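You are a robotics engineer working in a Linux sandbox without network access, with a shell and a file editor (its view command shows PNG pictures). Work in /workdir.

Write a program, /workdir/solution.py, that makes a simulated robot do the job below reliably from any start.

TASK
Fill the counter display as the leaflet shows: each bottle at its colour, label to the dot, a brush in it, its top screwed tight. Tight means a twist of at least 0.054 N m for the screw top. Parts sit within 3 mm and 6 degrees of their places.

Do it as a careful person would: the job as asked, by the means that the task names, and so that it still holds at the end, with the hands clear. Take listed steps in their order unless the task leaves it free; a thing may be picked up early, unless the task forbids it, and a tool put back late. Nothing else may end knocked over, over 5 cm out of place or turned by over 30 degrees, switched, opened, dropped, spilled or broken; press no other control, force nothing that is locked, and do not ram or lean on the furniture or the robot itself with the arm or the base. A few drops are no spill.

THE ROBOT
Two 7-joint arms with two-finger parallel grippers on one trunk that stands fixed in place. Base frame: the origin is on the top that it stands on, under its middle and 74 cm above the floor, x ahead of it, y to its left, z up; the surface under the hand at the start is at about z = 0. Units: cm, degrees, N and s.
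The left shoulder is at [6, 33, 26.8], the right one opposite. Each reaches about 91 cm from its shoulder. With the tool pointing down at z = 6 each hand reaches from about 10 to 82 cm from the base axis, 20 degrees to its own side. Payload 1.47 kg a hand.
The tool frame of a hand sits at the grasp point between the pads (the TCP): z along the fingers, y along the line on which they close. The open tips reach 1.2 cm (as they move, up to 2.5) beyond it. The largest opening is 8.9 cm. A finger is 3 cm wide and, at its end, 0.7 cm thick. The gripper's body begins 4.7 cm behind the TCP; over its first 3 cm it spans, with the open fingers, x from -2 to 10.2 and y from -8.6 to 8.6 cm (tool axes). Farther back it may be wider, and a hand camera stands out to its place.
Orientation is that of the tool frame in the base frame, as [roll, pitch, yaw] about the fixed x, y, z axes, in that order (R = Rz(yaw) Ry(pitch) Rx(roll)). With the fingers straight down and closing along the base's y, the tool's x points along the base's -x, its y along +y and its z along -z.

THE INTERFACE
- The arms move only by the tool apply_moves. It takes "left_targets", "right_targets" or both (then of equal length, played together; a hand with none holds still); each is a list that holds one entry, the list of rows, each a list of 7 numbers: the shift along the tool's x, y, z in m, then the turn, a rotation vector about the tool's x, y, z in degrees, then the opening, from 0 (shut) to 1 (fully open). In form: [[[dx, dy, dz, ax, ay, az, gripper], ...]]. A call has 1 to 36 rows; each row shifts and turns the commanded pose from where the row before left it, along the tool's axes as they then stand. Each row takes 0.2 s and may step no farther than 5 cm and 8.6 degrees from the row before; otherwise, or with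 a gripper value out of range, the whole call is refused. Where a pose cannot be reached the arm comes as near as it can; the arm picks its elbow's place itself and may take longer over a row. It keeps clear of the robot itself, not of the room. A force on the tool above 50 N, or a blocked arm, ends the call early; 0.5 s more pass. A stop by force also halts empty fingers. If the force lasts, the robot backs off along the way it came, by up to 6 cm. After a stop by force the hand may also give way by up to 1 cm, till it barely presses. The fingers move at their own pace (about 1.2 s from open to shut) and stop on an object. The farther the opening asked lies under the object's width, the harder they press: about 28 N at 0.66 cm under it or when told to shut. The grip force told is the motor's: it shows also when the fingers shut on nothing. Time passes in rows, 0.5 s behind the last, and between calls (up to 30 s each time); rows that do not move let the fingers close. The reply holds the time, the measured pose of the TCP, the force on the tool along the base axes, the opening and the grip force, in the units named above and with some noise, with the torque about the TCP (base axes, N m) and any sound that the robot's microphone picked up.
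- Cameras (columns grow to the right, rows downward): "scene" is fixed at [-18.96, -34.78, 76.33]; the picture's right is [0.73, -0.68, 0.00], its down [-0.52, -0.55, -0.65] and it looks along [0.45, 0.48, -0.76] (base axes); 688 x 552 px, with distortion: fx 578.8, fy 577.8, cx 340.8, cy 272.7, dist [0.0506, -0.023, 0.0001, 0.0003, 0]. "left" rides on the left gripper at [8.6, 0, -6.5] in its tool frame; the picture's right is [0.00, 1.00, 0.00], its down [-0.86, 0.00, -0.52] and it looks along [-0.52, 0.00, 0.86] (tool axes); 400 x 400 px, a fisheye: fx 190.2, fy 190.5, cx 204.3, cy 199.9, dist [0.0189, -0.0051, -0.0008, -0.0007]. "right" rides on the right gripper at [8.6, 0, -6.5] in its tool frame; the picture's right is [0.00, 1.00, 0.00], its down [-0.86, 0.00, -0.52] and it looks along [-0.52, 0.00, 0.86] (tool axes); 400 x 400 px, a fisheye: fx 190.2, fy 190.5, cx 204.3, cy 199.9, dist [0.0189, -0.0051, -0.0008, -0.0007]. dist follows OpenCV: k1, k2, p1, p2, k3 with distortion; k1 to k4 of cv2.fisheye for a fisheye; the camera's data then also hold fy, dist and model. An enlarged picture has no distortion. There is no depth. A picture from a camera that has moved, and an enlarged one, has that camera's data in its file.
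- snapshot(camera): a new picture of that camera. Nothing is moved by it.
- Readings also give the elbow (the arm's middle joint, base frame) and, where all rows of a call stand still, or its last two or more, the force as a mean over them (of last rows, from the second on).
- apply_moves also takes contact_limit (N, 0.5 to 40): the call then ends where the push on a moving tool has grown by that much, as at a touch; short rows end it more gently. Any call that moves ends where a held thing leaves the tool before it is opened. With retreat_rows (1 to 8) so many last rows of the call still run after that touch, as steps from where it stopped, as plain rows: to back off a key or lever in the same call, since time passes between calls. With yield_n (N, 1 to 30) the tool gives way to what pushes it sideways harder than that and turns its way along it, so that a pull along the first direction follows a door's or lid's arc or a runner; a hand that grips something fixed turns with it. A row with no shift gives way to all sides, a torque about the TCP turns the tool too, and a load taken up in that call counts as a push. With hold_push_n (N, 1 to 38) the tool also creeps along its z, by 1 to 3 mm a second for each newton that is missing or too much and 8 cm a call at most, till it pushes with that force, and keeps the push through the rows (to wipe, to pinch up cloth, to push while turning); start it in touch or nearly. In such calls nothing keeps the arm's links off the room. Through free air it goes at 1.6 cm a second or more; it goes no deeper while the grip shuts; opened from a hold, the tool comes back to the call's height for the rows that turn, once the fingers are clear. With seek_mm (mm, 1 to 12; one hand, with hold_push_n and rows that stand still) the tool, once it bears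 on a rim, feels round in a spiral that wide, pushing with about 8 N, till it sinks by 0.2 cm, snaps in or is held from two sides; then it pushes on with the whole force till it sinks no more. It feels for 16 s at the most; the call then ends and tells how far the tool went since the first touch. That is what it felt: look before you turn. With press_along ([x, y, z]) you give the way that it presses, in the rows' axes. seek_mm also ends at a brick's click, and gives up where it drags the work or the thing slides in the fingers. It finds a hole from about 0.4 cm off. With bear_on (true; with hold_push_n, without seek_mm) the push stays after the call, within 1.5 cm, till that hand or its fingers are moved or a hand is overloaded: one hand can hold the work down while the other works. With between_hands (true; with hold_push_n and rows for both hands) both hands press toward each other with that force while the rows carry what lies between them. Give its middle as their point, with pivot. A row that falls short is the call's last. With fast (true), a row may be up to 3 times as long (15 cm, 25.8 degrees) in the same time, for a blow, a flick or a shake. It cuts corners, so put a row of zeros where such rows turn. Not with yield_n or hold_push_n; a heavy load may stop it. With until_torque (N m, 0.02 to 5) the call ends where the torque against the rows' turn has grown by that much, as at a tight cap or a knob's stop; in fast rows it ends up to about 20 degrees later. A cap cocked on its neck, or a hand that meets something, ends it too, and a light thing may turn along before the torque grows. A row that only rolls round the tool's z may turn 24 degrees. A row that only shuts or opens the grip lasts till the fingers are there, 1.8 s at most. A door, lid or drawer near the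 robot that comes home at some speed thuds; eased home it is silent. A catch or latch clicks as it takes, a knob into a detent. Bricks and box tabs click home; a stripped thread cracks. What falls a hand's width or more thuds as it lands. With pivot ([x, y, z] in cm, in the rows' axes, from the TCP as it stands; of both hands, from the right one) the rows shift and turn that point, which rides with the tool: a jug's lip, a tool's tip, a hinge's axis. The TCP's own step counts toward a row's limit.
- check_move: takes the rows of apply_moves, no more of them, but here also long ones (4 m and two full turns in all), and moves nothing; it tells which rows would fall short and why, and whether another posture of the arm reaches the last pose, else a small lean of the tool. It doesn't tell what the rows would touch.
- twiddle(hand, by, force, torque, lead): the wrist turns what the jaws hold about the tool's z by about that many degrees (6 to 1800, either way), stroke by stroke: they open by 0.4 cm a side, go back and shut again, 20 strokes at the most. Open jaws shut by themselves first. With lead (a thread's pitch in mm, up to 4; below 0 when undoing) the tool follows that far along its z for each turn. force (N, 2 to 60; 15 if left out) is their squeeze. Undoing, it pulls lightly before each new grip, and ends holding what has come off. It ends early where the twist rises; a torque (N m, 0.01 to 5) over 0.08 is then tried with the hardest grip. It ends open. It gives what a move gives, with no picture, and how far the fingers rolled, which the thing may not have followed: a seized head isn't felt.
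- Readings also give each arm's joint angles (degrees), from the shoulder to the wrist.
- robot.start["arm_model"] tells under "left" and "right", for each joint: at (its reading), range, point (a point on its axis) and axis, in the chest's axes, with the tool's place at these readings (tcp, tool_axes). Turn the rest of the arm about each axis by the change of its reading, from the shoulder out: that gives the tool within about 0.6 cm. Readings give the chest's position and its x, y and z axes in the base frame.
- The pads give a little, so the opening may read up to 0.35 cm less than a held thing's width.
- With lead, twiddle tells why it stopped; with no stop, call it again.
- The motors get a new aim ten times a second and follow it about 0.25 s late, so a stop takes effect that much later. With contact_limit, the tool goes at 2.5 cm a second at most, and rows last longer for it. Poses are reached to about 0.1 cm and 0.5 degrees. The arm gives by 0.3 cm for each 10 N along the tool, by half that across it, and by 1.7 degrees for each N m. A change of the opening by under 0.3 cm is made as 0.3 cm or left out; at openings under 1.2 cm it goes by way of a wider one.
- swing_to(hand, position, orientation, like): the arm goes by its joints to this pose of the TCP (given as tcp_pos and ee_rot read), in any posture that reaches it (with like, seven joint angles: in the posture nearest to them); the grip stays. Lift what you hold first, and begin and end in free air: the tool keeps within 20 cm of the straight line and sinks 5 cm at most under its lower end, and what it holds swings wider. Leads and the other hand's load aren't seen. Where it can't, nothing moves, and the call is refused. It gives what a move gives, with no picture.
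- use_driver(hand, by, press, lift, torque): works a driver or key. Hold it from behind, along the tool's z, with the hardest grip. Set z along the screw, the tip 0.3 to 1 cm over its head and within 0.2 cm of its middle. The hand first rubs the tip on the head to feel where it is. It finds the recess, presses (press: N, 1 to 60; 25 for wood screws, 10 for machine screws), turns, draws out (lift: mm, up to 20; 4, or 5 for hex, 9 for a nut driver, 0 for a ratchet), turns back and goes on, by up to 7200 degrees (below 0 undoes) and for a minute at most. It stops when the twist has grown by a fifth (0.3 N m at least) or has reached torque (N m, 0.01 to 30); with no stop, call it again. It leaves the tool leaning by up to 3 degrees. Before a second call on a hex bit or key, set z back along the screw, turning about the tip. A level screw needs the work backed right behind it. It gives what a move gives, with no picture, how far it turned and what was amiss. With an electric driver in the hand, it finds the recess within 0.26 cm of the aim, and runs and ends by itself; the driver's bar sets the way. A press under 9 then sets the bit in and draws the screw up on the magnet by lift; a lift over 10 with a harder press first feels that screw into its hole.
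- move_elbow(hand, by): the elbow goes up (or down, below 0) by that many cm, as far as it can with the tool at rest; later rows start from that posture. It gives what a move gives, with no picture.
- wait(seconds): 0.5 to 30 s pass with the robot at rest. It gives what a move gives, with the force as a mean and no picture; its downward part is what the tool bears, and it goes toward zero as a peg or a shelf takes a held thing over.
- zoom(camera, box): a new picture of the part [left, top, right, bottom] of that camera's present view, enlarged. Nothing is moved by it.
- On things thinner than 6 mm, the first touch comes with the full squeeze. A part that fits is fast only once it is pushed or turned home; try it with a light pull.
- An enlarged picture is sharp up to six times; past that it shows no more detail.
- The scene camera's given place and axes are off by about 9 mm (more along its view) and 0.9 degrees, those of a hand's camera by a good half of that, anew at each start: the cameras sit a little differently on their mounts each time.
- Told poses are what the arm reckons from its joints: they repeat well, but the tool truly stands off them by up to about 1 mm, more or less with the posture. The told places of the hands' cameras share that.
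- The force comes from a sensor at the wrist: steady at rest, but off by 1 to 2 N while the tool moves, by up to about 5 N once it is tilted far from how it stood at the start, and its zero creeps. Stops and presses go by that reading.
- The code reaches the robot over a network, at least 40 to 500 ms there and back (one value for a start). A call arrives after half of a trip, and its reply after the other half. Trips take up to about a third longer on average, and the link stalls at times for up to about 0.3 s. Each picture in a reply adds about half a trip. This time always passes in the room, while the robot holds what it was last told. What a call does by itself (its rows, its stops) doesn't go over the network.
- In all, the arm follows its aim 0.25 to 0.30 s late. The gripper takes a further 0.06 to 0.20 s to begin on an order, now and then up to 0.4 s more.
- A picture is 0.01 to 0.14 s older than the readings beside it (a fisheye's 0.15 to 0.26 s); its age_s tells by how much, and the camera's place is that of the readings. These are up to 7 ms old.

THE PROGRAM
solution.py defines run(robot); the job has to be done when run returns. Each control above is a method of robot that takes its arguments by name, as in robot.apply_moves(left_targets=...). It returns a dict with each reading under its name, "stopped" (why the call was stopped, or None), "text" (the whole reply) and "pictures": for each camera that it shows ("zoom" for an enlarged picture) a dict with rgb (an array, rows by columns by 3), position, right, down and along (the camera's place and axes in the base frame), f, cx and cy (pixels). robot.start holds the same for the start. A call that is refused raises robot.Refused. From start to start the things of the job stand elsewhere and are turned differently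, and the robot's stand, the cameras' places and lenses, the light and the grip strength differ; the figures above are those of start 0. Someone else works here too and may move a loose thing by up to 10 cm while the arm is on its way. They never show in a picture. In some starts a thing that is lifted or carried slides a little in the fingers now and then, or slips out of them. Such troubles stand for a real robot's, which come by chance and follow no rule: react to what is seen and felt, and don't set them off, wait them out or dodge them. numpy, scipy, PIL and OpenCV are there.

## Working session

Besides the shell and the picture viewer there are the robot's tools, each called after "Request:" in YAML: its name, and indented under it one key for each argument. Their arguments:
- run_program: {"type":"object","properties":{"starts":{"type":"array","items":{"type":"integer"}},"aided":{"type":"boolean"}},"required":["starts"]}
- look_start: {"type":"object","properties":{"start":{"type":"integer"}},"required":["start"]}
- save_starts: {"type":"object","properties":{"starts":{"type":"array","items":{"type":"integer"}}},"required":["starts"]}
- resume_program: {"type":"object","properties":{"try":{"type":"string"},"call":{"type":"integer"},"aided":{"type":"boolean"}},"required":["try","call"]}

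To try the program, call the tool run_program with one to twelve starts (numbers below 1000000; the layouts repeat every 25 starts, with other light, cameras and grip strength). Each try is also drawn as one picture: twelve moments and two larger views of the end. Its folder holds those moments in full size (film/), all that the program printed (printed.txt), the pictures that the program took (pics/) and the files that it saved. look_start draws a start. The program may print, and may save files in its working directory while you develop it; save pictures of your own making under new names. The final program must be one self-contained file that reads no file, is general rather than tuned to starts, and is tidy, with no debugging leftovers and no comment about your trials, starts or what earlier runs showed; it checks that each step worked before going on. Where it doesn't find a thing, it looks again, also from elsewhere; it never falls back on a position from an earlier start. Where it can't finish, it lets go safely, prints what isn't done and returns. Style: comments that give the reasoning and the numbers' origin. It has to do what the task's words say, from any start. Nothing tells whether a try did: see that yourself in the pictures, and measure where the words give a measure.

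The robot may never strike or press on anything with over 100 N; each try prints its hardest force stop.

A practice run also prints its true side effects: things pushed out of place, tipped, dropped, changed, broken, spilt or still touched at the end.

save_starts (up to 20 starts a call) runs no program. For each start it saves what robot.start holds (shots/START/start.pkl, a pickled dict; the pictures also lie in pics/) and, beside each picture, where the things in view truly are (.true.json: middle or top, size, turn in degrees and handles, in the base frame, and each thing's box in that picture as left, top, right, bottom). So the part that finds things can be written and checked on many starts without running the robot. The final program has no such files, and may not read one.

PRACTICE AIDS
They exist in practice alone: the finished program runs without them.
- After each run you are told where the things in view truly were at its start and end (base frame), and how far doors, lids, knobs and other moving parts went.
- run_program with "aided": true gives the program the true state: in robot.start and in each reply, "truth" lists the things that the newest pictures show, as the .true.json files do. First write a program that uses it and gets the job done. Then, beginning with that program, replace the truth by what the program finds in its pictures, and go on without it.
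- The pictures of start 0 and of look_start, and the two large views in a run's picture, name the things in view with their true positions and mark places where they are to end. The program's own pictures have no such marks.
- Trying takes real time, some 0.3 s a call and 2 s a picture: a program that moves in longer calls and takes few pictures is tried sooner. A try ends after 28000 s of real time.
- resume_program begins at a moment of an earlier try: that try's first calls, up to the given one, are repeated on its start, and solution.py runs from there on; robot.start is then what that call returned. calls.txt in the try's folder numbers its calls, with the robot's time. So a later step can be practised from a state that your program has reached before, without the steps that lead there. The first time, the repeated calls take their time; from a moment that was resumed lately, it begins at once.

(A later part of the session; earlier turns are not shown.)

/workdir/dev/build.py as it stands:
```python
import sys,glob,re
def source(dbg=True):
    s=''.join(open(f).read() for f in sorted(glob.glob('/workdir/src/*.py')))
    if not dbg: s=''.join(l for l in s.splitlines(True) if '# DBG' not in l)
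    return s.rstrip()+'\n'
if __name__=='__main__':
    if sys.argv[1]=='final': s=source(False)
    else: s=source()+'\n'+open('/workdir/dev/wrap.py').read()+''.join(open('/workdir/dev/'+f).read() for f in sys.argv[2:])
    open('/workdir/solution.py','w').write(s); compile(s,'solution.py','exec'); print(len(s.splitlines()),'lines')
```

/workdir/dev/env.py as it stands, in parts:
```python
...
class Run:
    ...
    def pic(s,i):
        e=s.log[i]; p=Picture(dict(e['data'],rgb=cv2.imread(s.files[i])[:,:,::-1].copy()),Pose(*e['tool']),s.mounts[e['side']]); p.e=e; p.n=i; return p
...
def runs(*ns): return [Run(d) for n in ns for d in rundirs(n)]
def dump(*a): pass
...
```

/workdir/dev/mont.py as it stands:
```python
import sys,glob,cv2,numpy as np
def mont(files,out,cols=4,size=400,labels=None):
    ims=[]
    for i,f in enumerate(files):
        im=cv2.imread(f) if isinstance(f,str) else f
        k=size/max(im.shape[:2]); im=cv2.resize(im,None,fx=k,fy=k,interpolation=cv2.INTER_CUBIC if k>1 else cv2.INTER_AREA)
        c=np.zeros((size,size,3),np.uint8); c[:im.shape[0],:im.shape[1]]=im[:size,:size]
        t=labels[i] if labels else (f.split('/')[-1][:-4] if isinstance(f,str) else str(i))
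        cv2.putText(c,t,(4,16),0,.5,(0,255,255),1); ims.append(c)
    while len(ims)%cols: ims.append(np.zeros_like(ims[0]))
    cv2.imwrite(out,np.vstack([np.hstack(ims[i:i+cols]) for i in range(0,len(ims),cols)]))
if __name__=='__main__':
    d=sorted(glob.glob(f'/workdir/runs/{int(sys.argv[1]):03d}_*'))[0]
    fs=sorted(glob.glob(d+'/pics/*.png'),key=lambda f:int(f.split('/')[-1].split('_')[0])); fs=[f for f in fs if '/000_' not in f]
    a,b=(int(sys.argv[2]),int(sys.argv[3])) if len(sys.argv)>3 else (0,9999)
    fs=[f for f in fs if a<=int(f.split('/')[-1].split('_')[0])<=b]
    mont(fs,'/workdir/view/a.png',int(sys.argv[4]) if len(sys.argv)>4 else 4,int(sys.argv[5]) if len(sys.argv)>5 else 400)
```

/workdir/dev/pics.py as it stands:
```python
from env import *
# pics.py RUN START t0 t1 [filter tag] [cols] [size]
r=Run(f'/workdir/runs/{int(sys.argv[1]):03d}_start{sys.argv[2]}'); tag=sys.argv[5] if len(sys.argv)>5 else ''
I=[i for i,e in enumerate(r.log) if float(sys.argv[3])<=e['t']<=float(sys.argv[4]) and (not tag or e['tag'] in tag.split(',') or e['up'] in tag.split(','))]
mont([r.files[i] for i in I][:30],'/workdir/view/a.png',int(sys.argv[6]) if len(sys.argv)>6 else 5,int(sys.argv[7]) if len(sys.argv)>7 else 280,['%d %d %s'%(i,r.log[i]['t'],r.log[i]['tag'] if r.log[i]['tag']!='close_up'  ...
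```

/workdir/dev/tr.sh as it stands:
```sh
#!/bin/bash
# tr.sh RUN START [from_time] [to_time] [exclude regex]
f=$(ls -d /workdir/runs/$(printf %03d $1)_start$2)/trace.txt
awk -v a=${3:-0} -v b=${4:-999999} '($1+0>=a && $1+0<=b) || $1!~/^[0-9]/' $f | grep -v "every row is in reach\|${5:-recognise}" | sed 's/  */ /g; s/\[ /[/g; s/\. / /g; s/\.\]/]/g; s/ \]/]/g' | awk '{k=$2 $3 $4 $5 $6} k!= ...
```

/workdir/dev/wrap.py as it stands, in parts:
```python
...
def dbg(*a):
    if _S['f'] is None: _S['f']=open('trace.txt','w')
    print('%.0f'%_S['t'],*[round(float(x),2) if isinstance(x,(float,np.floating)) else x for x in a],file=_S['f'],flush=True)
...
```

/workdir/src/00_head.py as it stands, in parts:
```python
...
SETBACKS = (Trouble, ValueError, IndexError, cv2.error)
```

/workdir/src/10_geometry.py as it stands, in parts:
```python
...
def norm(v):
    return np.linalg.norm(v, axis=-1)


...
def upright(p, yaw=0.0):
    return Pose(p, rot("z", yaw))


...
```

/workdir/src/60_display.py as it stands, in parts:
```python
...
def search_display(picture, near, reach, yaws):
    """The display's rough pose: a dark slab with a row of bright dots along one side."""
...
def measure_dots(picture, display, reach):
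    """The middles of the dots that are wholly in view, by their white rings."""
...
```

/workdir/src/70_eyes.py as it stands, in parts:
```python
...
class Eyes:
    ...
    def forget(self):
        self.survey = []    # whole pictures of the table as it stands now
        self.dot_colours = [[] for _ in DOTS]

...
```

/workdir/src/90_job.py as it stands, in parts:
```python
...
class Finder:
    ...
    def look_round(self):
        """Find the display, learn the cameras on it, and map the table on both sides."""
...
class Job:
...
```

```bash
cd /workdir/dev; cat > look_only.py <<'EOF'
def _do(self):
    for tries_left in (2, 1, 0):
        try:
            self.finder.look_round(); break
        except SETBACKS:
            dbg("TROUBLE", _sys.exc_info()[1]); self.eyes.forget()
            if not tries_left: raise
    dump(self,'seen')
Job.do=_do
EOF
python3 build.py dev look_only.py; cat ../src/60_display.py; ls ../runs/068_start509/pics | wc -l
```

```text
3235 lines
# ======================================================================================
# Finding the display, and learning from its dots how the cameras sit
# ======================================================================================

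def search_display(picture, near, reach, yaws):
    """The display's rough pose: a dark slab with a row of bright dots along one side."""
    points = patch(near, reach + 20, 0.3, DISPLAY_TOP)
    bright = np.minimum(np.exp(picture.logs.max(axis=2) - picture.table[1]), 1.0)
    pixels = picture.project(points)
    bright = np.where(picture.inside(pixels), picture.read(bright, pixels), 0.5)
    bare = picture.read(picture.bare, pixels)
    kernel = patch((0, 0), 20, 0.3, 0)

    def scores(yaw):
        local = kernel @ rot("z", yaw)
        slab = within(local, (0, 3.3), (15.7, 4.7))
        round_it = within(local, (0, 3.3), (18, 7)) & ~within(local, (0, 3.3), (16.5, 5.5))
        to_dot = np.hypot(local[..., 0] % 5 - 2.5, local[..., 1])
        between = slab & (np.abs(local[..., 1]) < 1.4) & (to_dot > 1.3)
        dots = slab & (to_dot < DOT_RADIUS) & (np.abs(local[..., 0]) < 15)
        # Bare table inside the slab counts heavily: the dots alone also fit a pitch further on.
        return (correlate(bright, contrast(dots, between))
                + correlate(bare, 0.5 * round_it / round_it.sum() - 1.5 * slab / slab.sum()))

    score, pose = best_place(points, scores, yaws, near, reach)
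    return pose if score > 0.5 else None


def measure_dots(picture, display, reach):
    """The middles of the dots that are wholly in view, by their white rings."""
    radius = norm(patch((0, 0), 1.25, 0.05, 0))
    weights = contrast((radius > 0.7) & (radius < DOT_RADIUS), (radius > 1.0) & (radius < 1.25))
    found = {}
    for k, guess in enumerate(display.at(DOTS)):
        # From less than 24 degrees above the top, its gloss pales a dot's colour.
        if not picture.inside(picture.project(guess), 5) or unit(picture.camera.p - guess)[2] < 0.4:
            continue
        points = patch(guess, reach + 1.3, 0.05, DISPLAY_TOP)
        score = correlate(picture.sample(picture.white, points), weights)
        _, rough = best_place(points, lambda _: score, [0], guess, reach)
        dot, fitting, growth = fit_outline([(picture, picture.white)],
                                           circle(DOT_RADIUS, DISPLAY_TOP, 48), rough, 2,
                                           (0.25, 0.12, 0.06))
        if fitting > 0.85 and abs(growth) < 0.1:
            found[k] = dot.raised(DISPLAY_TOP).p
    return found


def display_from_dots(dots, display):
    """The pose that puts the dots where they were seen; few dots change the yaw little."""
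    model, seen = DOTS[list(dots)], np.array(list(dots.values()))
    along = (model - model.mean(axis=0))[:, 0] @ (seen - seen.mean(axis=0))
    yaw = heading(along + 30 * display.R[:, 0])
    return upright((seen - model @ rot("z", yaw).T).mean(axis=0) * (1, 1, 0), yaw)


def calibrate(mount, sightings, display):
    """Set the camera's mount so that the dots stand still from view to view.

    sightings are a picture, a dot's number and the pixel at which that dot is seen. Gives
    the display's pose and the miss that is left, in cm.
    """
    def misses(x):
        mount.place, mount.twist = CAMERA_PLACE + x[:3], x[3:6]
        dots = upright((x[6], x[7], 0), x[8]).at(DOTS)
        out = [(picture.project(dots[k]) - pixel) / picture.focal
               * picture.camera.local(dots[k])[2] for picture, k, pixel in sightings]
        return np.concatenate(out + [0.01 * x[:6]])    # the told mount is a weak hint

    fit = least_squares(misses, [0] * 6 + [*display.p[:2], display.yaw], loss="soft_l1",
                        f_scale=0.05, x_scale=1.0, diff_step=None)
    left = np.sqrt(np.mean(misses(fit.x)[:-6] ** 2))
    return upright((fit.x[6], fit.x[7], 0), fit.x[8]), float(left)


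154
```

Request:
run_program:
  starts: [509]
  aided: true

```text
start 509: the program ran to its end; ended at 248 s after 202 calls; force stops 0; side effects: none; picture: runs/069_start509/film.png
truly, at the start (base frame, cm): counter display middle [26.6, 13.7, 1.1], turned -175.0 degrees; square bottle middle [9.0, 47.4, 2.5], turned -142.0 degrees; bottle brush insert middle [17.9, -3.4, 3.4], turned -98.0 degrees; square bottle middle [8.8, -16.9, 2.5], turned 126.0 degrees; bottle brush insert middle [17.4, -6.9, 3.4], turned -98.0 degrees; square bottle middle [26.7, 54.5, 2.5], turned 155.0 degrees; bottle brush insert middle [16.9, -10.4, 3.4], turned -98.0 degrees; square bottle middle [16.1, 43.0, 2.5], turned -147.0 degrees; bottle brush insert middle [21.9, -4.0, 3.4], turned -98.0 degrees; square bottle middle [37.5, 58.7, 2.5], turned -118.0 degrees; bottle brush insert middle [21.4, -7.5, 3.4], turned -98.0 degrees; square bottle middle [28.9, -23.4, 2.5], turned -4.0 degrees; bottle brush insert middle [20.9, -10.9, 3.4], turned -98.0 degrees; header card middle [37.7, -7.7, 6.1], turned -109.0 degrees; screw top middle [2.5, 21.8, 1.0], turned -158.0 degrees; screw top middle [34.9, 40.0, 1.0], turned -151.0 degrees
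truly, at the end (base frame, cm): counter display middle [26.6, 13.7, 1.1], turned -175.0 degrees; square bottle middle [9.0, 47.4, 2.5], turned -142.0 degrees; bottle brush insert middle [17.9, -3.4, 3.4], turned -98.0 degrees; square bottle middle [8.8, -16.9, 2.5], turned 126.0 degrees; bottle brush insert middle [17.4, -6.9, 3.4], turned -98.0 degrees; bottle brush insert middle [16.9, -10.4, 3.4], turned -98.0 degrees; bottle brush insert middle [21.9, -4.0, 3.4], turned -98.0 degrees; square bottle middle [37.5, 58.7, 2.5], turned -118.0 degrees; bottle brush insert middle [21.4, -7.5, 3.4], turned -98.0 degrees; square bottle middle [28.9, -23.4, 2.5], turned -4.0 degrees; bottle brush insert middle [20.9, -10.9, 3.4], turned -98.0 degrees; header card middle [37.7, -7.7, 6.1], turned -109.0 degrees; screw top middle [2.5, 21.8, 1.0], turned -158.0 degrees; screw top middle [34.9, 40.0, 1.0], turned -151.0 degrees; screw top middle [21.6, 26.7, 1.7], turned -52.0 degrees; screw top middle [30.5, 47.1, 1.0], turned -75.0 degrees
Not done: 6 x bottle, 6 x brush, 6 x top, 1 x card, as the right camera saw too few dots.
```

```bash
cd /workdir/dev; W=200 ./tr.sh 69 509 | head -30; python3 pics.py 69 509 0 85 learn_camera,find_display 6 230
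```

```text
39 mount left [7.9 0.13 -5.77] [-0.29 -0.46 0.01] [26.31 16.84 0] -175.53 32 0.02
99 TROUBLE the right camera saw too few dots
248 END real 102.4 cpu 17.68
```

View /workdir/view/a.png

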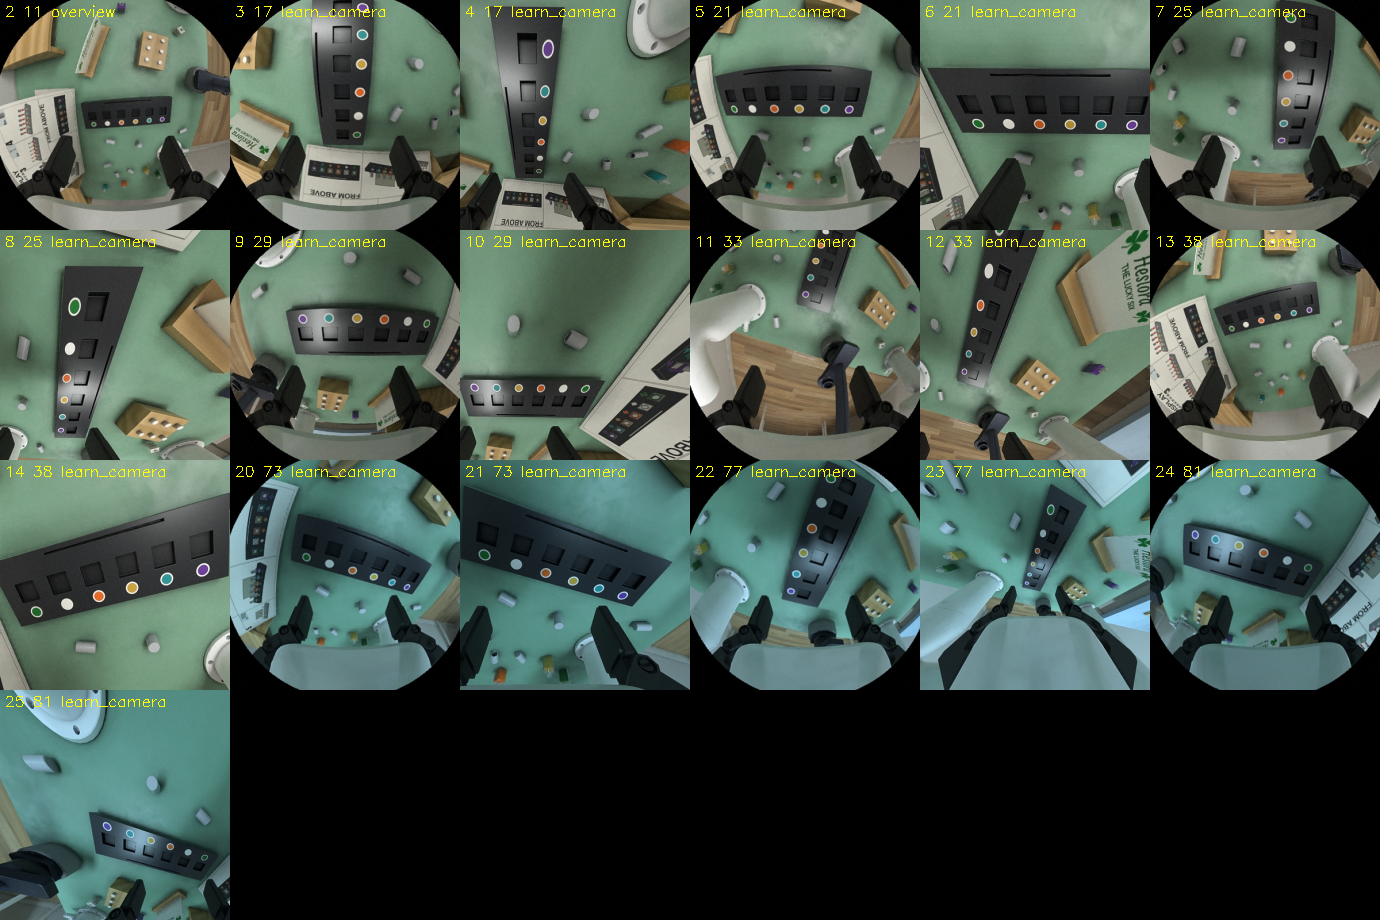

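```bash
cd /workdir/dev; cat ../src/20_picture.py ../src/25_fitting.py; cat > d509.py <<'EOF'
from env import *
r=runs(69)[0]; D=upright((26.31,16.84,0),-175.53)
for i,e in enumerate(r.log[:40]):
    if e['tag']!='learn_camera': continue
    p=r.pic(i)
    if not e['args']:
        rough=search_display(p,D.p,2.5,D.yaw+np.arange(-8,9,4)); print(i,e['side'],'rough',rough and (rough.p,rough.yaw),p.table)
    else:
        print('   ',i,list(measure_dots(p,rough or D,1.5)),p.table)
EOF
python3 d509.py
```

```text
# ======================================================================================
# Pictures
# ======================================================================================

# A hand camera's told place and axes (right, down, along) in the tool frame.
CAMERA_PLACE = vec(8.6, 0.0, -6.5)
CAMERA_AXES = rot("y", -31.13) @ rot("z", 90.0)

# The tints (see Picture.tint) of the green table and of grey under the room's light.
TABLE_TINT, GREY_TINT = vec(0.21, 0.06), vec(0.03, 0.15)


class Mount:
    """How a camera really sits on its hand: its place, and its turn from the told axes."""

    def __init__(self):
        self.place, self.twist = CAMERA_PLACE.copy(), np.zeros(3)


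class Picture:
    """A hand camera's picture, whole (a fisheye) or enlarged (a pinhole)."""

    def __init__(self, data, tool, mount):
        self.rgb, self.tool, self.mount = data["rgb"], tool, mount
        self.focal = vec(data["f"], data.get("fy", data["f"]))
        self.middle = vec(data["cx"], data["cy"])
        self.fisheye = data["dist"] if data.get("model") == "fisheye" else None
        u, _, vt = np.linalg.svd(vec(data["right"], data["down"], data["along"]).T)
        self.told_axes = u @ vt

    @property
    def camera(self):
        """The camera's pose. The told axes have more digits than the tool's reading."""
        tool_axes = self.told_axes @ CAMERA_AXES.T
        return Pose(self.tool.p + tool_axes @ self.mount.place,
                    self.told_axes @ turn(self.mount.twist))

    def pixels(self, v):
        """The pixels at which directions in the camera's frame appear."""
        if self.fisheye is None:
            return v[..., :2] / np.maximum(v[..., 2:], 1e-3) * self.focal + self.middle
        side = np.hypot(v[..., 0], v[..., 1]) + 1e-9
        angle = np.minimum(np.arctan2(side, v[..., 2]), 1.6)
        bent = angle * np.polyval([*self.fisheye[::-1], 1.0], angle * angle)
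        return v[..., :2] * (bent / side)[..., None] * self.focal + self.middle

    def project(self, points):
        return self.pixels(self.camera.local(points))

    def inside(self, pixels, border=1):
        size = vec(*self.rgb.shape[1::-1])
        return np.all((pixels >= border) & (pixels <= size - 1 - border), axis=-1)

    def read(self, image, pixels):
        """Interpolated values of an image of this picture's size; zero outside it."""
        flat = pixels.reshape(-1, 2).astype(np.float32)
        padded = np.resize(flat, (len(flat) // 1024 + 1, 1024, 2))   # remap takes no long rows
        values = cv2.remap(image, padded, None, cv2.INTER_LINEAR)
        values = values.reshape((-1,) + image.shape[2:])[:len(flat)]
        return values.reshape(pixels.shape[:-1] + image.shape[2:])

    def sample(self, image, points):
        return self.read(image, self.project(points))

    def cover(self, pose, size):
        """The pixels that a box covers, as far as it lies before the camera."""
        points = pose.at(grid(*[np.linspace(-0.5, 0.5, 7)] * 3).reshape(-1, 3) * size)
        points = points[self.camera.local(points)[:, 2] > 3]
        mask = np.zeros(self.rgb.shape[:2], np.uint8)
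        if len(points):
            cv2.fillConvexPoly(mask, cv2.convexHull(np.int32(self.project(points))), 1)
        return mask > 0

    @cached_property
    def logs(self):
        """Logarithms of the colours: their differences don't change with the light."""
        return np.log(cv2.GaussianBlur(self.rgb.astype(np.float32), (0, 0), 0.8) + 10)

    @cached_property
    def tint(self):
        """Per pixel, how green and how warm it is."""
        red, green, blue = cv2.split(self.logs)
        return np.dstack([green - (red + blue) / 2, red - blue])

    @cached_property
    def table(self):
        """The table's tint and brightness here; each picture has a colour cast of its own."""
        tint, bright = self.tint[::3, ::3], self.logs[::3, ::3, 1]
        like = (norm((tint - TABLE_TINT) / (0.1, 0.4)) < 1) & (bright > 3.8)
        if like.mean() < 0.02:
            return TABLE_TINT, float(np.median(bright))
        return np.median(tint[like], axis=0), float(np.median(bright[like]))

    def unlike(self, tint):
        """0 on a ground of this tint, in light or shade, and 1 on other colours or grey."""
        off = norm((self.tint - tint) / (0.2, 0.5))
        return np.clip((off - 0.2) / 0.6, 0, 1).astype(np.float32)

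    @cached_property
    def tinted(self):
        return self.unlike(self.table[0])

    @cached_property
    def apart(self):
        """As tinted, for whole pictures: a small green thing shows mainly by being dark."""
        bright, weight = self.logs[..., 1], self.bare + 1e-3
        around = cv2.GaussianBlur(bright * weight, (0, 0), 8) / cv2.GaussianBlur(weight, (0, 0), 8)
        return np.maximum(self.tinted, np.clip((np.abs(around - bright) - 0.15) / 0.35, 0, 1))

    @cached_property
    def bare(self):
        """1 where the table's tint is seen for certain; dark pixels have no sure tint."""
        bare = (self.tinted < 0.4) & (self.logs[..., 1] > 3.5)
        return cv2.morphologyEx(np.uint8(bare), cv2.MORPH_OPEN, np.ones((3, 3))).astype(np.float32)

    @cached_property
    def wood(self):
        """1 well inside the warm tint of wood; the margin drops the leaflet's small prints."""
        green, warm = cv2.split(np.float32(self.tint - self.table[0] + TABLE_TINT))
        wood = (warm > 0.45) & (green < 0.17) & (self.logs[..., 1] > 3.6)
        wood = cv2.morphologyEx(np.uint8(wood), cv2.MORPH_OPEN, np.ones((11, 11)))
        return cv2.erode(wood, np.ones((5, 5))).astype(np.float32)

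    @cached_property
    def white(self):
        """The weakest colour, as a share of the brightest white in the picture."""
        weakest = cv2.GaussianBlur(self.rgb.min(axis=2).astype(np.float32), (0, 0), 0.7)
        return weakest / max(np.percentile(weakest, 99.5), 1.0)


# ======================================================================================
# Fitting shapes to pictures: first a coarse search, then their outlines
# ======================================================================================

def circle(radius, z, count=24):
    a = np.linspace(0, 2 * np.pi, count, endpoint=False)
    return np.c_[radius * np.cos(a), radius * np.sin(a), np.full(count, z)]


def patch(middle, half, pitch, z):
    """A level square of points about a middle."""
    steps = pitch * np.arange(-round(half / pitch), round(half / pitch) + 1)
    return grid(middle[0] + steps, middle[1] + steps, [z])[:, :, 0]


def correlate(values, weights):
    return cv2.filter2D(values.astype(np.float32), -1, weights.astype(np.float32),
                        borderType=cv2.BORDER_CONSTANT)


def contrast(inside, outside):
    """Weights that give the mean of one region less the mean of another."""
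    return inside / inside.sum() - outside / outside.sum()


def within(local, middle, half):
    return np.all(np.abs(local[..., :2] - middle) <= half, axis=-1)


def best_place(points, scores, yaws, near=None, reach=None):
    """The best score and its pose, from scores(yaw) on a patch of points."""
    barred = 0.0 if near is None else 1e6 * (norm(points[..., :2] - near[:2]) > reach)
    best = (-np.inf, None)
    for yaw in yaws:
        score = scores(yaw) - barred
        i = np.unravel_index(score.argmax(), score.shape)
        if score[i] > best[0]:
            best = (float(score[i]), upright(points[i] * (1, 1, 0), yaw))
    return best


def outline(picture, points, count=64):
    """Points spread along the outline of a convex shape, and its normals in the picture."""
    pixels = picture.project(points)
    ring = cv2.convexHull(pixels.astype(np.float32), returnPoints=False)[:, 0]
    sides = np.roll(pixels[ring], -1, axis=0) - pixels[ring]
    ends = np.cumsum(norm(sides))
    places = (np.arange(count) + 0.5) / count * ends[-1]
    i = np.searchsorted(ends, places)
    share = ((ends[i] - places) / norm(sides[i]))[:, None]
    return (share * points[ring[i]] + (1 - share) * points[np.roll(ring, -1)[i]],
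            unit(sides[i, ::-1] * (1, -1)))


def adjusted(pose, change, about):
    """Shift along x and y; further numbers turn about z, shift along it, and turn about x, y."""
    x, y, yaw, z, roll, pitch = np.pad(change, (0, 6 - len(change)))
    turned = turn(np.degrees([roll, pitch, yaw]))
    return Pose(about + turned @ (pose.p - about) + (x, y, z), turned @ pose.R)


def fit_outline(views, points, pose, freedoms=3, reaches=(0.4, 0.25, 0.15, 0.1), counts=None):
    """Move a convex shape until its outline lies where each view's image falls off.

    views are pairs of a picture and an image of it that is high on the shape. Blur makes a
    shape look larger or smaller all round, so each view's outline may also grow.
    counts(picture, points, normals) may tell which parts of the outline are to be used.
    Gives the pose, the share of the outline that fits, and the growth.
    """
    for reach in reaches:
        about = pose.at(points.mean(axis=0))
        offsets = np.linspace(-reach, reach, 41)
        slopes, misses, strengths, whole = [], [], [], 0
        for index, (picture, image) in enumerate(views):
            edge, normals = outline(picture, pose.at(points))
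            scale = picture.focal[0] / picture.camera.local(about)[2]    # pixels to the cm
            pixels = picture.project(edge)
            probes = pixels[:, None] + normals[:, None] * (offsets * scale)[:, None]
            apron = normals[:, None] * max(1.5, 0.04 * scale)
            fall = picture.read(image, probes - apron) - picture.read(image, probes + apron)
            used = counts(picture, edge, normals) if counts else np.full(len(edge), True)
            seen, whole = used & picture.inside(probes, 3).all(axis=1), whole + used.sum()
            fall *= 1 - 0.3 * (offsets / reach) ** 2
            peak = np.maximum(fall - 0.7 * fall.max(axis=1, keepdims=True), 0) + 1e-9
            peak[np.abs(offsets - offsets[fall.argmax(axis=1), None]) > 0.08] = 0
            misses.append((peak @ offsets / peak.sum(axis=1))[seen])
            strengths.append(fall.max(axis=1)[seen])
            nudged = [adjusted(pose, change, about).at(pose.local(edge))
                      for change in 0.01 * np.eye(freedoms)]
            slope = [np.sum((picture.project(p) - pixels) * normals, axis=1) / (0.01 * scale)
                     for p in nudged]
            growth = np.tile(np.arange(len(views)) == index, (len(edge), 1))
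            slopes.append(np.c_[np.transpose(slope), growth][seen])
        slopes, misses, strengths = map(np.concatenate, (slopes, misses, strengths))
        sharp = strengths > 0.12
        if sharp.sum() < 12:
            return pose, 0.0, 0.0
        weights = sharp * np.minimum(strengths, 0.4) / 0.4
        damping = np.diag([0.05] * freedoms + [3.0] * len(views))
        left = misses * 0
        for _ in range(5):
            robust = weights / (1 + (left / (0.2 * reach)) ** 2)
            change = np.linalg.solve(slopes.T * robust @ slopes + damping,
                                     slopes.T @ (robust * misses))
            left = misses - slopes @ change
        pose = adjusted(pose, change[:freedoms], about)
    fitting = np.sum(sharp & (np.abs(left) < 0.6 * reach))
    return pose, fitting / max(len(sharp), 0.62 * whole), float(change[freedoms:].mean())


3 left rough (array([26.31, 16.84,  0.  ]), -175.53) (array([ 0.21, -0.06], dtype=float32), 4.9906206130981445)
    4 [0, 1, 2, 3, 4, 5] (array([ 0.21, -0.06], dtype=float32), 4.941764831542969)
5 left rough (array([26.31, 16.84,  0.  ]), -175.53) (array([ 0.2 , -0.06], dtype=float32), 4.975218772888184)
    6 [0, 1, 2, 3, 4, 5] (array([ 0.2 , -0.06], dtype=float32), 5.018867492675781)
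7 left rough (array([26.31, 16.84,  0.  ]), -175.53) (array([ 0.2 , -0.05], dtype=float32), 4.859588623046875)
    8 [0, 1, 2, 3, 4, 5] (array([ 0.21, -0.06], dtype=float32), 5.039368629455566)
9 left rough (array([26.31, 16.84,  0.  ]), -175.53) (array([ 0.2 , -0.05], dtype=float32), 4.894866466522217)
    10 [0, 1, 2, 3, 5] (array([ 0.21, -0.05], dtype=float32), 4.8575897216796875)
11 left rough (array([26.31, 16.84,  0.  ]), -175.53) (array([ 0.2 , -0.05], dtype=float32), 4.916927337646484)
    12 [1, 2, 3, 4, 5] (array([ 0.21, -0.06], dtype=float32), 4.955921649932861)
13 left rough (array([26.31, 16.84,  0.  ]), -175.53) (array([ 0.2 , -0.05], dtype=float32), 4.9840898513793945)
    14 [0, 1, 2, 3, 4, 5] (array([ 0.2 , -0.06], dtype=float32), 5.098936080932617)
20 right rough None (array([0.15, 0.13], dtype=float32), 4.7126007080078125)
    21 [0, 1, 2, 3, 4, 5] (array([ 0.19, -0.02], dtype=float32), 4.740466117858887)
22 right rough None (array([0.15, 0.12], dtype=float32), 4.715789318084717)
    23 [0, 1, 2, 3, 4, 5] (array([0.16, 0.09], dtype=float32), 4.795698642730713)
24 right rough None (array([0.2 , 0.13], dtype=float32), 4.442982196807861)
    25 [0, 1, 2, 3, 4, 5] (array([0.14, 0.11], dtype=float32), 4.833693504333496)
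26 right rough None (array([0.16, 0.14], dtype=float32), 4.699759483337402)
    27 [0, 1, 2, 3, 4, 5] (array([0.21, 0.06]), 4.794010162353516)
28 right rough None (array([0.15, 0.18], dtype=float32), 4.711387634277344)
    29 [0, 1, 2, 3, 5] (array([0.15, 0.17], dtype=float32), 4.854168891906738)
30 right rough None (array([0.12, 0.09], dtype=float32), 4.957680702209473)
    31 [0, 1, 2, 3, 4, 5] (array([0.18, 0.16], dtype=float32), 4.655995845794678)
32 right rough None (array([0.14, 0.1 ], dtype=float32), 4.849038124084473)
    33 [0, 1, 2, 3, 4, 5] (array([0.21, 0.06]), 4.884652137756348)
```

```bash
cd /workdir/dev; ls ../shots | wc -l; cat > d509.py <<'EOF'
from env import *
def tints(rgb):
    l=np.log(cv2.GaussianBlur(rgb.astype(np.float32),(0,0),0.8)+10); r,g,b=cv2.split(l); return np.dstack([g-(r+b)/2,r-b]),g
def mode(rgb):
    t,g=tints(rgb); t=t[::3,::3][g[::3,::3]>3.8]; t=t[(t[:,0]>0.11)&(t[:,0]<0.33)]
    if len(t)<300: return np.array([np.nan]*3)
    H,a,b=np.histogram2d(t[:,0],t[:,1],bins=(np.arange(0,0.5,0.01),np.arange(-1,1,0.02))); H=ndimage.gaussian_filter(H,1.5); i,j=np.unravel_index(H.argmax(),H.shape)
    return np.array([a[i]+.005,b[j]+.01,len(t)/g[::3,::3].size])
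if __name__=='__main__':
    r=runs(69)[0]
    for side in('left','right'):
        print(side,np.array([mode(cv2.imread(r.files[i])[:,:,::-1])[:2] for i,e in enumerate(r.log) if e['side']==side][:24]).T)
    out={}
    for d in glob.glob('/workdir/runs/*_start*')+glob.glob('/workdir/shots/*'):
        n=int(d.split('start')[-1].split('/')[-1])
        for side in('left','right'):
            f=f'{d}/pics/000_{side}.png'
            if (n,side) not in out and glob.glob(f): out[n,side]=mode(cv2.imread(f)[:,:,::-1])
    A=np.array(list(out.values())); print(len(A)); print(np.nanpercentile(A,[0,0.5,2,10,50,90,98,99.5,100],axis=0).T)
    print(sorted([(round(v[1],2),round(v[0],2),k) for k,v in out.items() if abs(v[1]-.06)>0.27]))
EOF
python3 d509.py; grep -n "TABLE_TINT\|\.table\b\|GREY_TINT" ../src/*.py
```

```text
25
left [[ 0.21  0.21  0.21  0.21  0.21  0.21  0.21  0.21  0.21  0.21  0.21  0.21  0.21  0.21  0.21  0.21  0.21  0.21  0.21   nan   nan]
 [-0.05 -0.05 -0.07 -0.07 -0.05 -0.07 -0.05 -0.05 -0.05 -0.05 -0.05 -0.05 -0.05 -0.07 -0.05 -0.05 -0.05 -0.05 -0.05   nan   nan]]
right [[ 0.27  0.27  0.27  0.27  0.28  0.27  0.27  0.27  0.27  0.27  0.26  0.27  0.28  0.27  0.27  0.27  0.27  0.27  0.27  0.27  0.27  0.27  0.27  0.27]
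 [-0.41 -0.41 -0.41 -0.39 -0.39 -0.41 -0.41 -0.41 -0.41 -0.41 -0.41 -0.39 -0.39 -0.39 -0.41 -0.39 -0.41 -0.39 -0.41 -0.41 -0.41 -0.41 -0.39 -0.39]]
410
[[ 0.12  0.17  0.18  0.18  0.21  0.23  0.24  0.24  0.27]
 [-0.41 -0.17 -0.13 -0.09 -0.01  0.07  0.11  0.17  0.59]
 [ 0.06  0.18  0.19  0.23  0.3   0.36  0.4   0.43  0.47]]
[(np.float64(-0.41), np.float64(0.26), (509, 'right')), (np.float64(0.59), np.float64(0.12), (120, 'right'))]
../src/20_picture.py:10:TABLE_TINT, GREY_TINT = vec(0.21, 0.06), vec(0.03, 0.15)
../src/20_picture.py:89:        like = (norm((tint - TABLE_TINT) / (0.1, 0.4)) < 1) & (bright > 3.8)
../src/20_picture.py:91:            return TABLE_TINT, float(np.median(bright))
../src/20_picture.py:101:        return self.unlike(self.table[0])
../src/20_picture.py:119:        green, warm = cv2.split(np.float32(self.tint - self.table[0] + TABLE_TINT))
../src/60_display.py:8:    bright = np.minimum(np.exp(picture.logs.max(axis=2) - picture.table[1]), 1.0)
../src/66_close.py:132:    warm = np.clip((picture.tint[..., 1] - picture.table[0][1] - 0.15) / 0.35, 0, 1)
../src/66_close.py:243:    tint = np.median(picture.sample(picture.tint, points), axis=0) - picture.table[0] + TABLE_TINT
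../src/66_close.py:244:    away = (tint - GREY_TINT) * (1.15, 1.0)
```

```bash
cd /workdir/dev; grep -n "mount\|Mount" ../src/*.py | grep -v DBG; sed -n 1,149p ../src/40_hand.py | grep -n -A22 "def snapshot"
```

```text
../src/20_picture.py:13:class Mount:
../src/20_picture.py:23:    def __init__(self, data, tool, mount):
../src/20_picture.py:24:        self.rgb, self.tool, self.mount = data["rgb"], tool, mount
../src/20_picture.py:35:        return Pose(self.tool.p + tool_axes @ self.mount.place,
../src/20_picture.py:36:                    self.told_axes @ turn(self.mount.twist))
../src/40_hand.py:25:        self.mount = Mount()
../src/40_hand.py:133:        return Picture(data, self.pose, self.mount)
../src/40_hand.py:137:        direction = Pose(self.pose.at(self.mount.place), self.pose.R @ CAMERA_AXES).local(point)
../src/40_hand.py:138:        whole = Picture(self.lens, self.pose, self.mount)
../src/40_hand.py:147:        return Picture(data, self.pose, self.mount)
../src/60_display.py:57:def calibrate(mount, sightings, display):
../src/60_display.py:58:    """Set the camera's mount so that the dots stand still from view to view.
../src/60_display.py:64:        mount.place, mount.twist = CAMERA_PLACE + x[:3], x[3:6]
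../src/60_display.py:68:        return np.concatenate(out + [0.01 * x[:6]])    # the told mount is a weak hint
../src/70_eyes.py:41:                if not sight or screens[hand].sees(posture, pose.at(hand.mount.place), target):
../src/70_eyes.py:70:                options += [(cost[i], (hand, Pose(places[i] - R @ hand.mount.place, R)))
../src/70_eyes.py:122:        """Fit a camera's mount to the dots.
../src/70_eyes.py:150:        display, miss = calibrate(hand.mount, sightings, display)
131:    def snapshot(self):
132-        data = self.link.call("snapshot", camera=self.side)["pictures"][self.side]
133-        return Picture(data, self.pose, self.mount)
134-
135-    def zoom(self, point, radius):
136-        """An enlarged picture of a ball about a point, or None if that is out of view."""
137-        direction = Pose(self.pose.at(self.mount.place), self.pose.R @ CAMERA_AXES).local(point)
138-        whole = Picture(self.lens, self.pose, self.mount)
139-        middle, size = whole.pixels(direction), min(whole.rgb.shape[:2])
140-        if not whole.inside(middle, 20):
141-            return None
142-        # Enlarging more than six times shows no more detail.
143-        half = np.clip(whole.focal[0] * np.arctan(radius / norm(direction)), size / 12, size / 3)
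144-        middle = np.clip(middle, half, size - half)
145-        box = [int(round(v)) for v in (*(middle - half), *(middle + half))]
146-        data = self.link.call("zoom", camera=self.side, box=box)["pictures"]["zoom"]
147-        return Picture(data, self.pose, self.mount)
148-
149-
```

Request:
save_starts:
  starts: [600,601,602,603,604,605,606,607,608,609,610,611,612,613,614,615,616,617,618,619]

```text
shots/600: start.pkl, pics/000_scene.true.json, pics/000_right.true.json, pics/000_left.true.json
shots/601: start.pkl, pics/000_scene.true.json, pics/000_right.true.json, pics/000_left.true.json
shots/602: start.pkl, pics/000_scene.true.json, pics/000_right.true.json, pics/000_left.true.json
shots/603: start.pkl, pics/000_scene.true.json, pics/000_right.true.json, pics/000_left.true.json
shots/604: start.pkl, pics/000_scene.true.json, pics/000_right.true.json, pics/000_left.true.json
shots/605: start.pkl, pics/000_scene.true.json, pics/000_right.true.json, pics/000_left.true.json
shots/606: start.pkl, pics/000_scene.true.json, pics/000_right.true.json, pics/000_left.true.json
shots/607: start.pkl, pics/000_scene.true.json, pics/000_right.true.json, pics/000_left.true.json
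shots/608: start.pkl, pics/000_scene.true.json, pics/000_right.true.json, pics/000_left.true.json
shots/609: start.pkl, pics/000_scene.true.json, pics/000_right.true.json, pics/000_left.true.json
shots/610: start.pkl, pics/000_scene.true.json, pics/000_right.true.json, pics/000_left.true.json
shots/611: start.pkl, pics/000_scene.true.json, pics/000_right.true.json, pics/000_left.true.json
shots/612: start.pkl, pics/000_scene.true.json, pics/000_right.true.json, pics/000_left.true.json
shots/613: start.pkl, pics/000_scene.true.json, pics/000_right.true.json, pics/000_left.true.json
shots/614: start.pkl, pics/000_scene.true.json, pics/000_right.true.json, pics/000_left.true.json
shots/615: start.pkl, pics/000_scene.true.json, pics/000_right.true.json, pics/000_left.true.json
shots/616: start.pkl, pics/000_scene.true.json, pics/000_right.true.json, pics/000_left.true.json
shots/617: start.pkl, pics/000_scene.true.json, pics/000_right.true.json, pics/000_left.true.json
shots/618: start.pkl, pics/000_scene.true.json, pics/000_right.true.json, pics/000_left.true.json
shots/619: start.pkl, pics/000_scene.true.json, pics/000_right.true.json, pics/000_left.true.json
```

```bash
cd /workdir/dev; cat > d510.py <<'EOF'
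from env import *
from d509 import tints,mode
out={}; files={}
for d in glob.glob('/workdir/runs/*_start*')+glob.glob('/workdir/shots/*'):
    n=int(d.split('start')[-1].split('/')[-1])
    for side in('left','right'):
        f=f'{d}/pics/000_{side}.png'
        if (n,side) not in out and glob.glob(f):
            rgb=cv2.imread(f)[:,:,::-1]; t,g=tints(rgb); t=t[::3,::3][g[::3,::3]>3.8]
            m=mode(rgb); band=np.median(t[np.abs(t[:,0]-0.25)<0.09],axis=0); top=np.median(t[t[:,0]>np.percentile(t[:,0],90)],axis=0)
            like=(norm((tints(rgb)[0]-band)/(0.06,0.15))<1)&(g>3.5); like=cv2.erode(np.uint8(like),np.ones((5,5)))>0
            grey=rgb.astype(np.float32).mean(axis=2); hp=grey-cv2.GaussianBlur(grey,(0,0),1.5)
            g1=np.hypot(*np.gradient(cv2.GaussianBlur(grey,(0,0),0.6))); g2=np.hypot(*np.gradient(cv2.GaussianBlur(grey,(0,0),2)))
            out[n,side]=(*m[:2],*(band-m[:2]),*(top-m[:2]),np.median(grey[like]),1.48*np.median(np.abs(hp[like])),np.percentile(g1,99)/np.percentile(g2,99)); files[n,side]=f
K=list(out); A=np.array(list(out.values())); print(len(A))
for name,row in zip('green warm bandg bandw topg topw bright grain sharp'.split(),np.nanpercentile(A,[0,0.5,2,10,50,90,98,99.5,100],axis=0).T): print(name,row)
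pick=[]
for j,name in((0,'green'),(1,'warm'),(6,'bright'),(7,'grain'),(8,'sharp')):
    o=np.argsort(np.nan_to_num(A[:,j],nan=np.nanmedian(A[:,j]))); print(name,[(K[i],round(float(A[i,j]),2)) for i in (*o[:4],*o[-4:])]); pick+=[(K[i],name) for i in (*o[:2],*o[-2:])]
mont([files[k] for k,_ in pick],'/workdir/view/a.png',8,175,['%d %s %s'%(*k,n) for k,n in pick])
EOF
python3 d510.py
```

```text
450
green [0.12 0.17 0.18 0.18 0.21 0.23 0.24 0.24 0.27]
warm [-0.41 -0.17 -0.13 -0.09 -0.01  0.07  0.11  0.17  0.59]
bandg [-0.02 -0.01 -0.01 -0.01 -0.    0.    0.01  0.02  0.09]
bandw [-0.58 -0.01 -0.01 -0.01  0.    0.01  0.01  0.01  0.01]
topg [-0.01  0.    0.    0.    0.01  0.01  0.02  0.03  0.11]
topw [-0.59 -0.02 -0.02 -0.01 -0.    0.01  0.01  0.01  0.03]
bright [ 73.67  84.08  87.32  97.63 116.   139.37 154.71 166.1  179.67]
grain [0.58 0.6  0.65 0.74 1.19 1.94 2.12 2.19 2.26]
sharp [1.54 1.61 1.63 1.72 1.95 2.26 2.42 2.48 2.58]
green [((120, 'right'), 0.12), ((255, 'left'), 0.17), ((420, 'right'), 0.17), ((428, 'right'), 0.17), ((22, 'left'), 0.24), ((604, 'left'), 0.24), ((617, 'left'), 0.24), ((509, 'right'), 0.27)]
warm [((509, 'right'), -0.41), ((219, 'left'), -0.19), ((615, 'left'), -0.17), ((415, 'right'), -0.17), ((119, 'left'), 0.15), ((15, 'right'), 0.17), ((21, 'right'), 0.17), ((120, 'right'), 0.59)]
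bright [((163, 'right'), 73.67), ((201, 'left'), 76.0), ((116, 'left'), 84.0), ((165, 'left'), 84.33), ((341, 'right'), 164.33), ((610, 'right'), 166.67), ((140, 'right'), 172.0), ((420, 'right'), 179.67)]
grain [((326, 'right'), 0.58), ((224, 'right'), 0.6), ((425, 'left'), 0.6), ((429, 'right'), 0.61), ((333, 'right'), 2.19), ((160, 'left'), 2.19), ((235, 'right'), 2.21), ((510, 'left'), 2.26)]
sharp [((163, 'right'), 1.54), ((337, 'left'), 1.6), ((156, 'right'), 1.6), ((506, 'right'), 1.62), ((106, 'left'), 2.46), ((403, 'left'), 2.49), ((253, 'left'), 2.5), ((344, 'left'), 2.58)]
```

View /workdir/view/a.png

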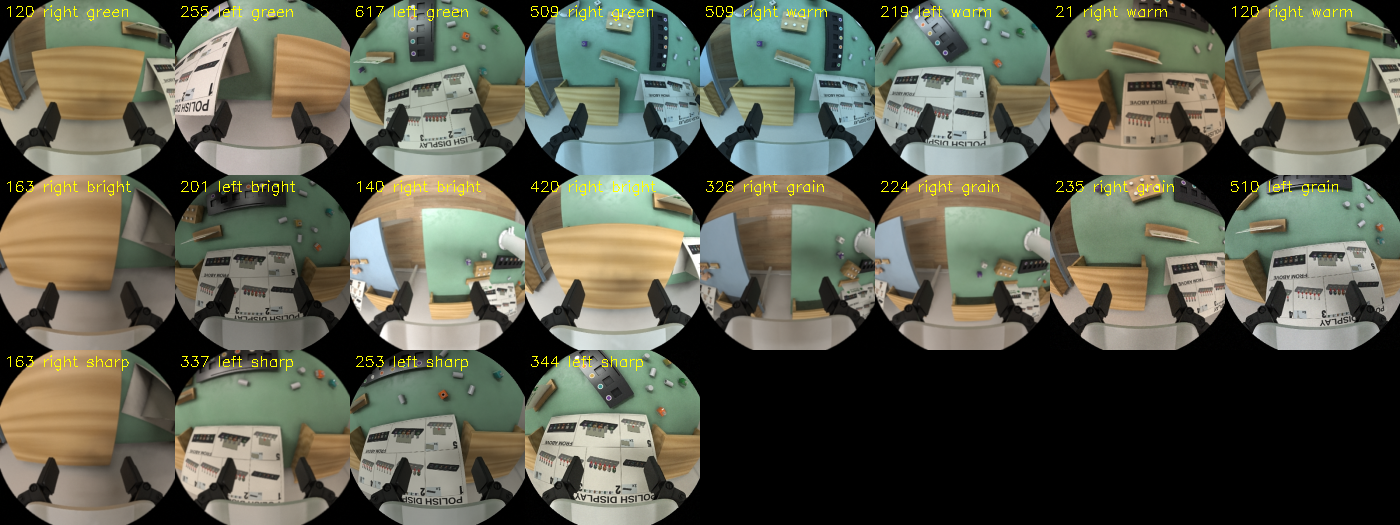

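```bash
cd /workdir/dev; cat > d511.py <<'EOF'
from env import *
from d509 import tints,mode
out={}
def body(rgb):
    t,g=tints(rgb); return np.median(t[365:390,170:230],axis=(0,1)),np.median(g[365:390,170:230])
for d in glob.glob('/workdir/runs/*_start*')+glob.glob('/workdir/shots/*'):
    n=int(d.split('start')[-1].split('/')[-1])
    for side in('left','right'):
        f=f'{d}/pics/000_{side}.png'
        if (n,side) not in out and glob.glob(f) and n!=120:
            rgb=cv2.imread(f)[:,:,::-1]; b,g=body(rgb); m=mode(rgb); out[n,side]=(*b,g,*(m[:2]-b))
A=np.array(list(out.values()))
for name,row in zip('bg bw bright dg dw'.split(),np.nanpercentile(A,[0,0.5,2,10,50,90,98,99.5,100],axis=0).T): print(name,row)
print(np.array(out[509,'right']))
for r in runs(69,67):
  for side in('left','right'):
    B=[]
    for i,e in enumerate(r.log):
        if e['side']==side and not e['args']:
            rgb=cv2.imread(r.files[i])[:,:,::-1]; B.append(mode(rgb)[:2]-body(rgb)[0])
    print(r.n,side,len(B),np.nanpercentile(B,[0,50,100],axis=0).T.ravel())
EOF
python3 d511.py
```

```text
bg [-0.02 -0.01 -0.01  0.    0.02  0.04  0.05  0.06  0.08]
bw [-0.31 -0.08 -0.04  0.01  0.1   0.18  0.23  0.27  0.34]
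bright [4.71 4.75 4.82 4.93 5.12 5.3  5.37 5.44 5.44]
dg [0.14 0.15 0.16 0.17 0.18 0.19 0.2  0.2  0.21]
dw [-0.2  -0.2  -0.19 -0.17 -0.09 -0.07 -0.07 -0.06 -0.06]
[ 0.08 -0.31  5.16  0.18 -0.1 ]
509 left 15 [ 0.13  0.18  0.2  -0.15 -0.1  -0.07]
509 right 34 [ 0.14  0.18  0.2  -0.16 -0.13 -0.08]
415 left 13 [ 0.15  0.18  0.2  -0.15 -0.12 -0.08]
415 right 14 [ 0.15  0.17  0.2  -0.17 -0.14 -0.1 ]
431 left 15 [ 0.16  0.18  0.2  -0.17 -0.12 -0.07]
431 right 17 [ 0.15  0.18  0.19 -0.15 -0.13 -0.09]
435 left 14 [ 0.15  0.18  0.2  -0.14 -0.12 -0.09]
435 right 13 [ 0.16  0.17  0.19 -0.15 -0.12 -0.08]
450 left 14 [ 0.15  0.18  0.2  -0.16 -0.12 -0.08]
450 right 13 [ 0.15  0.17  0.19 -0.16 -0.12 -0.09]
```

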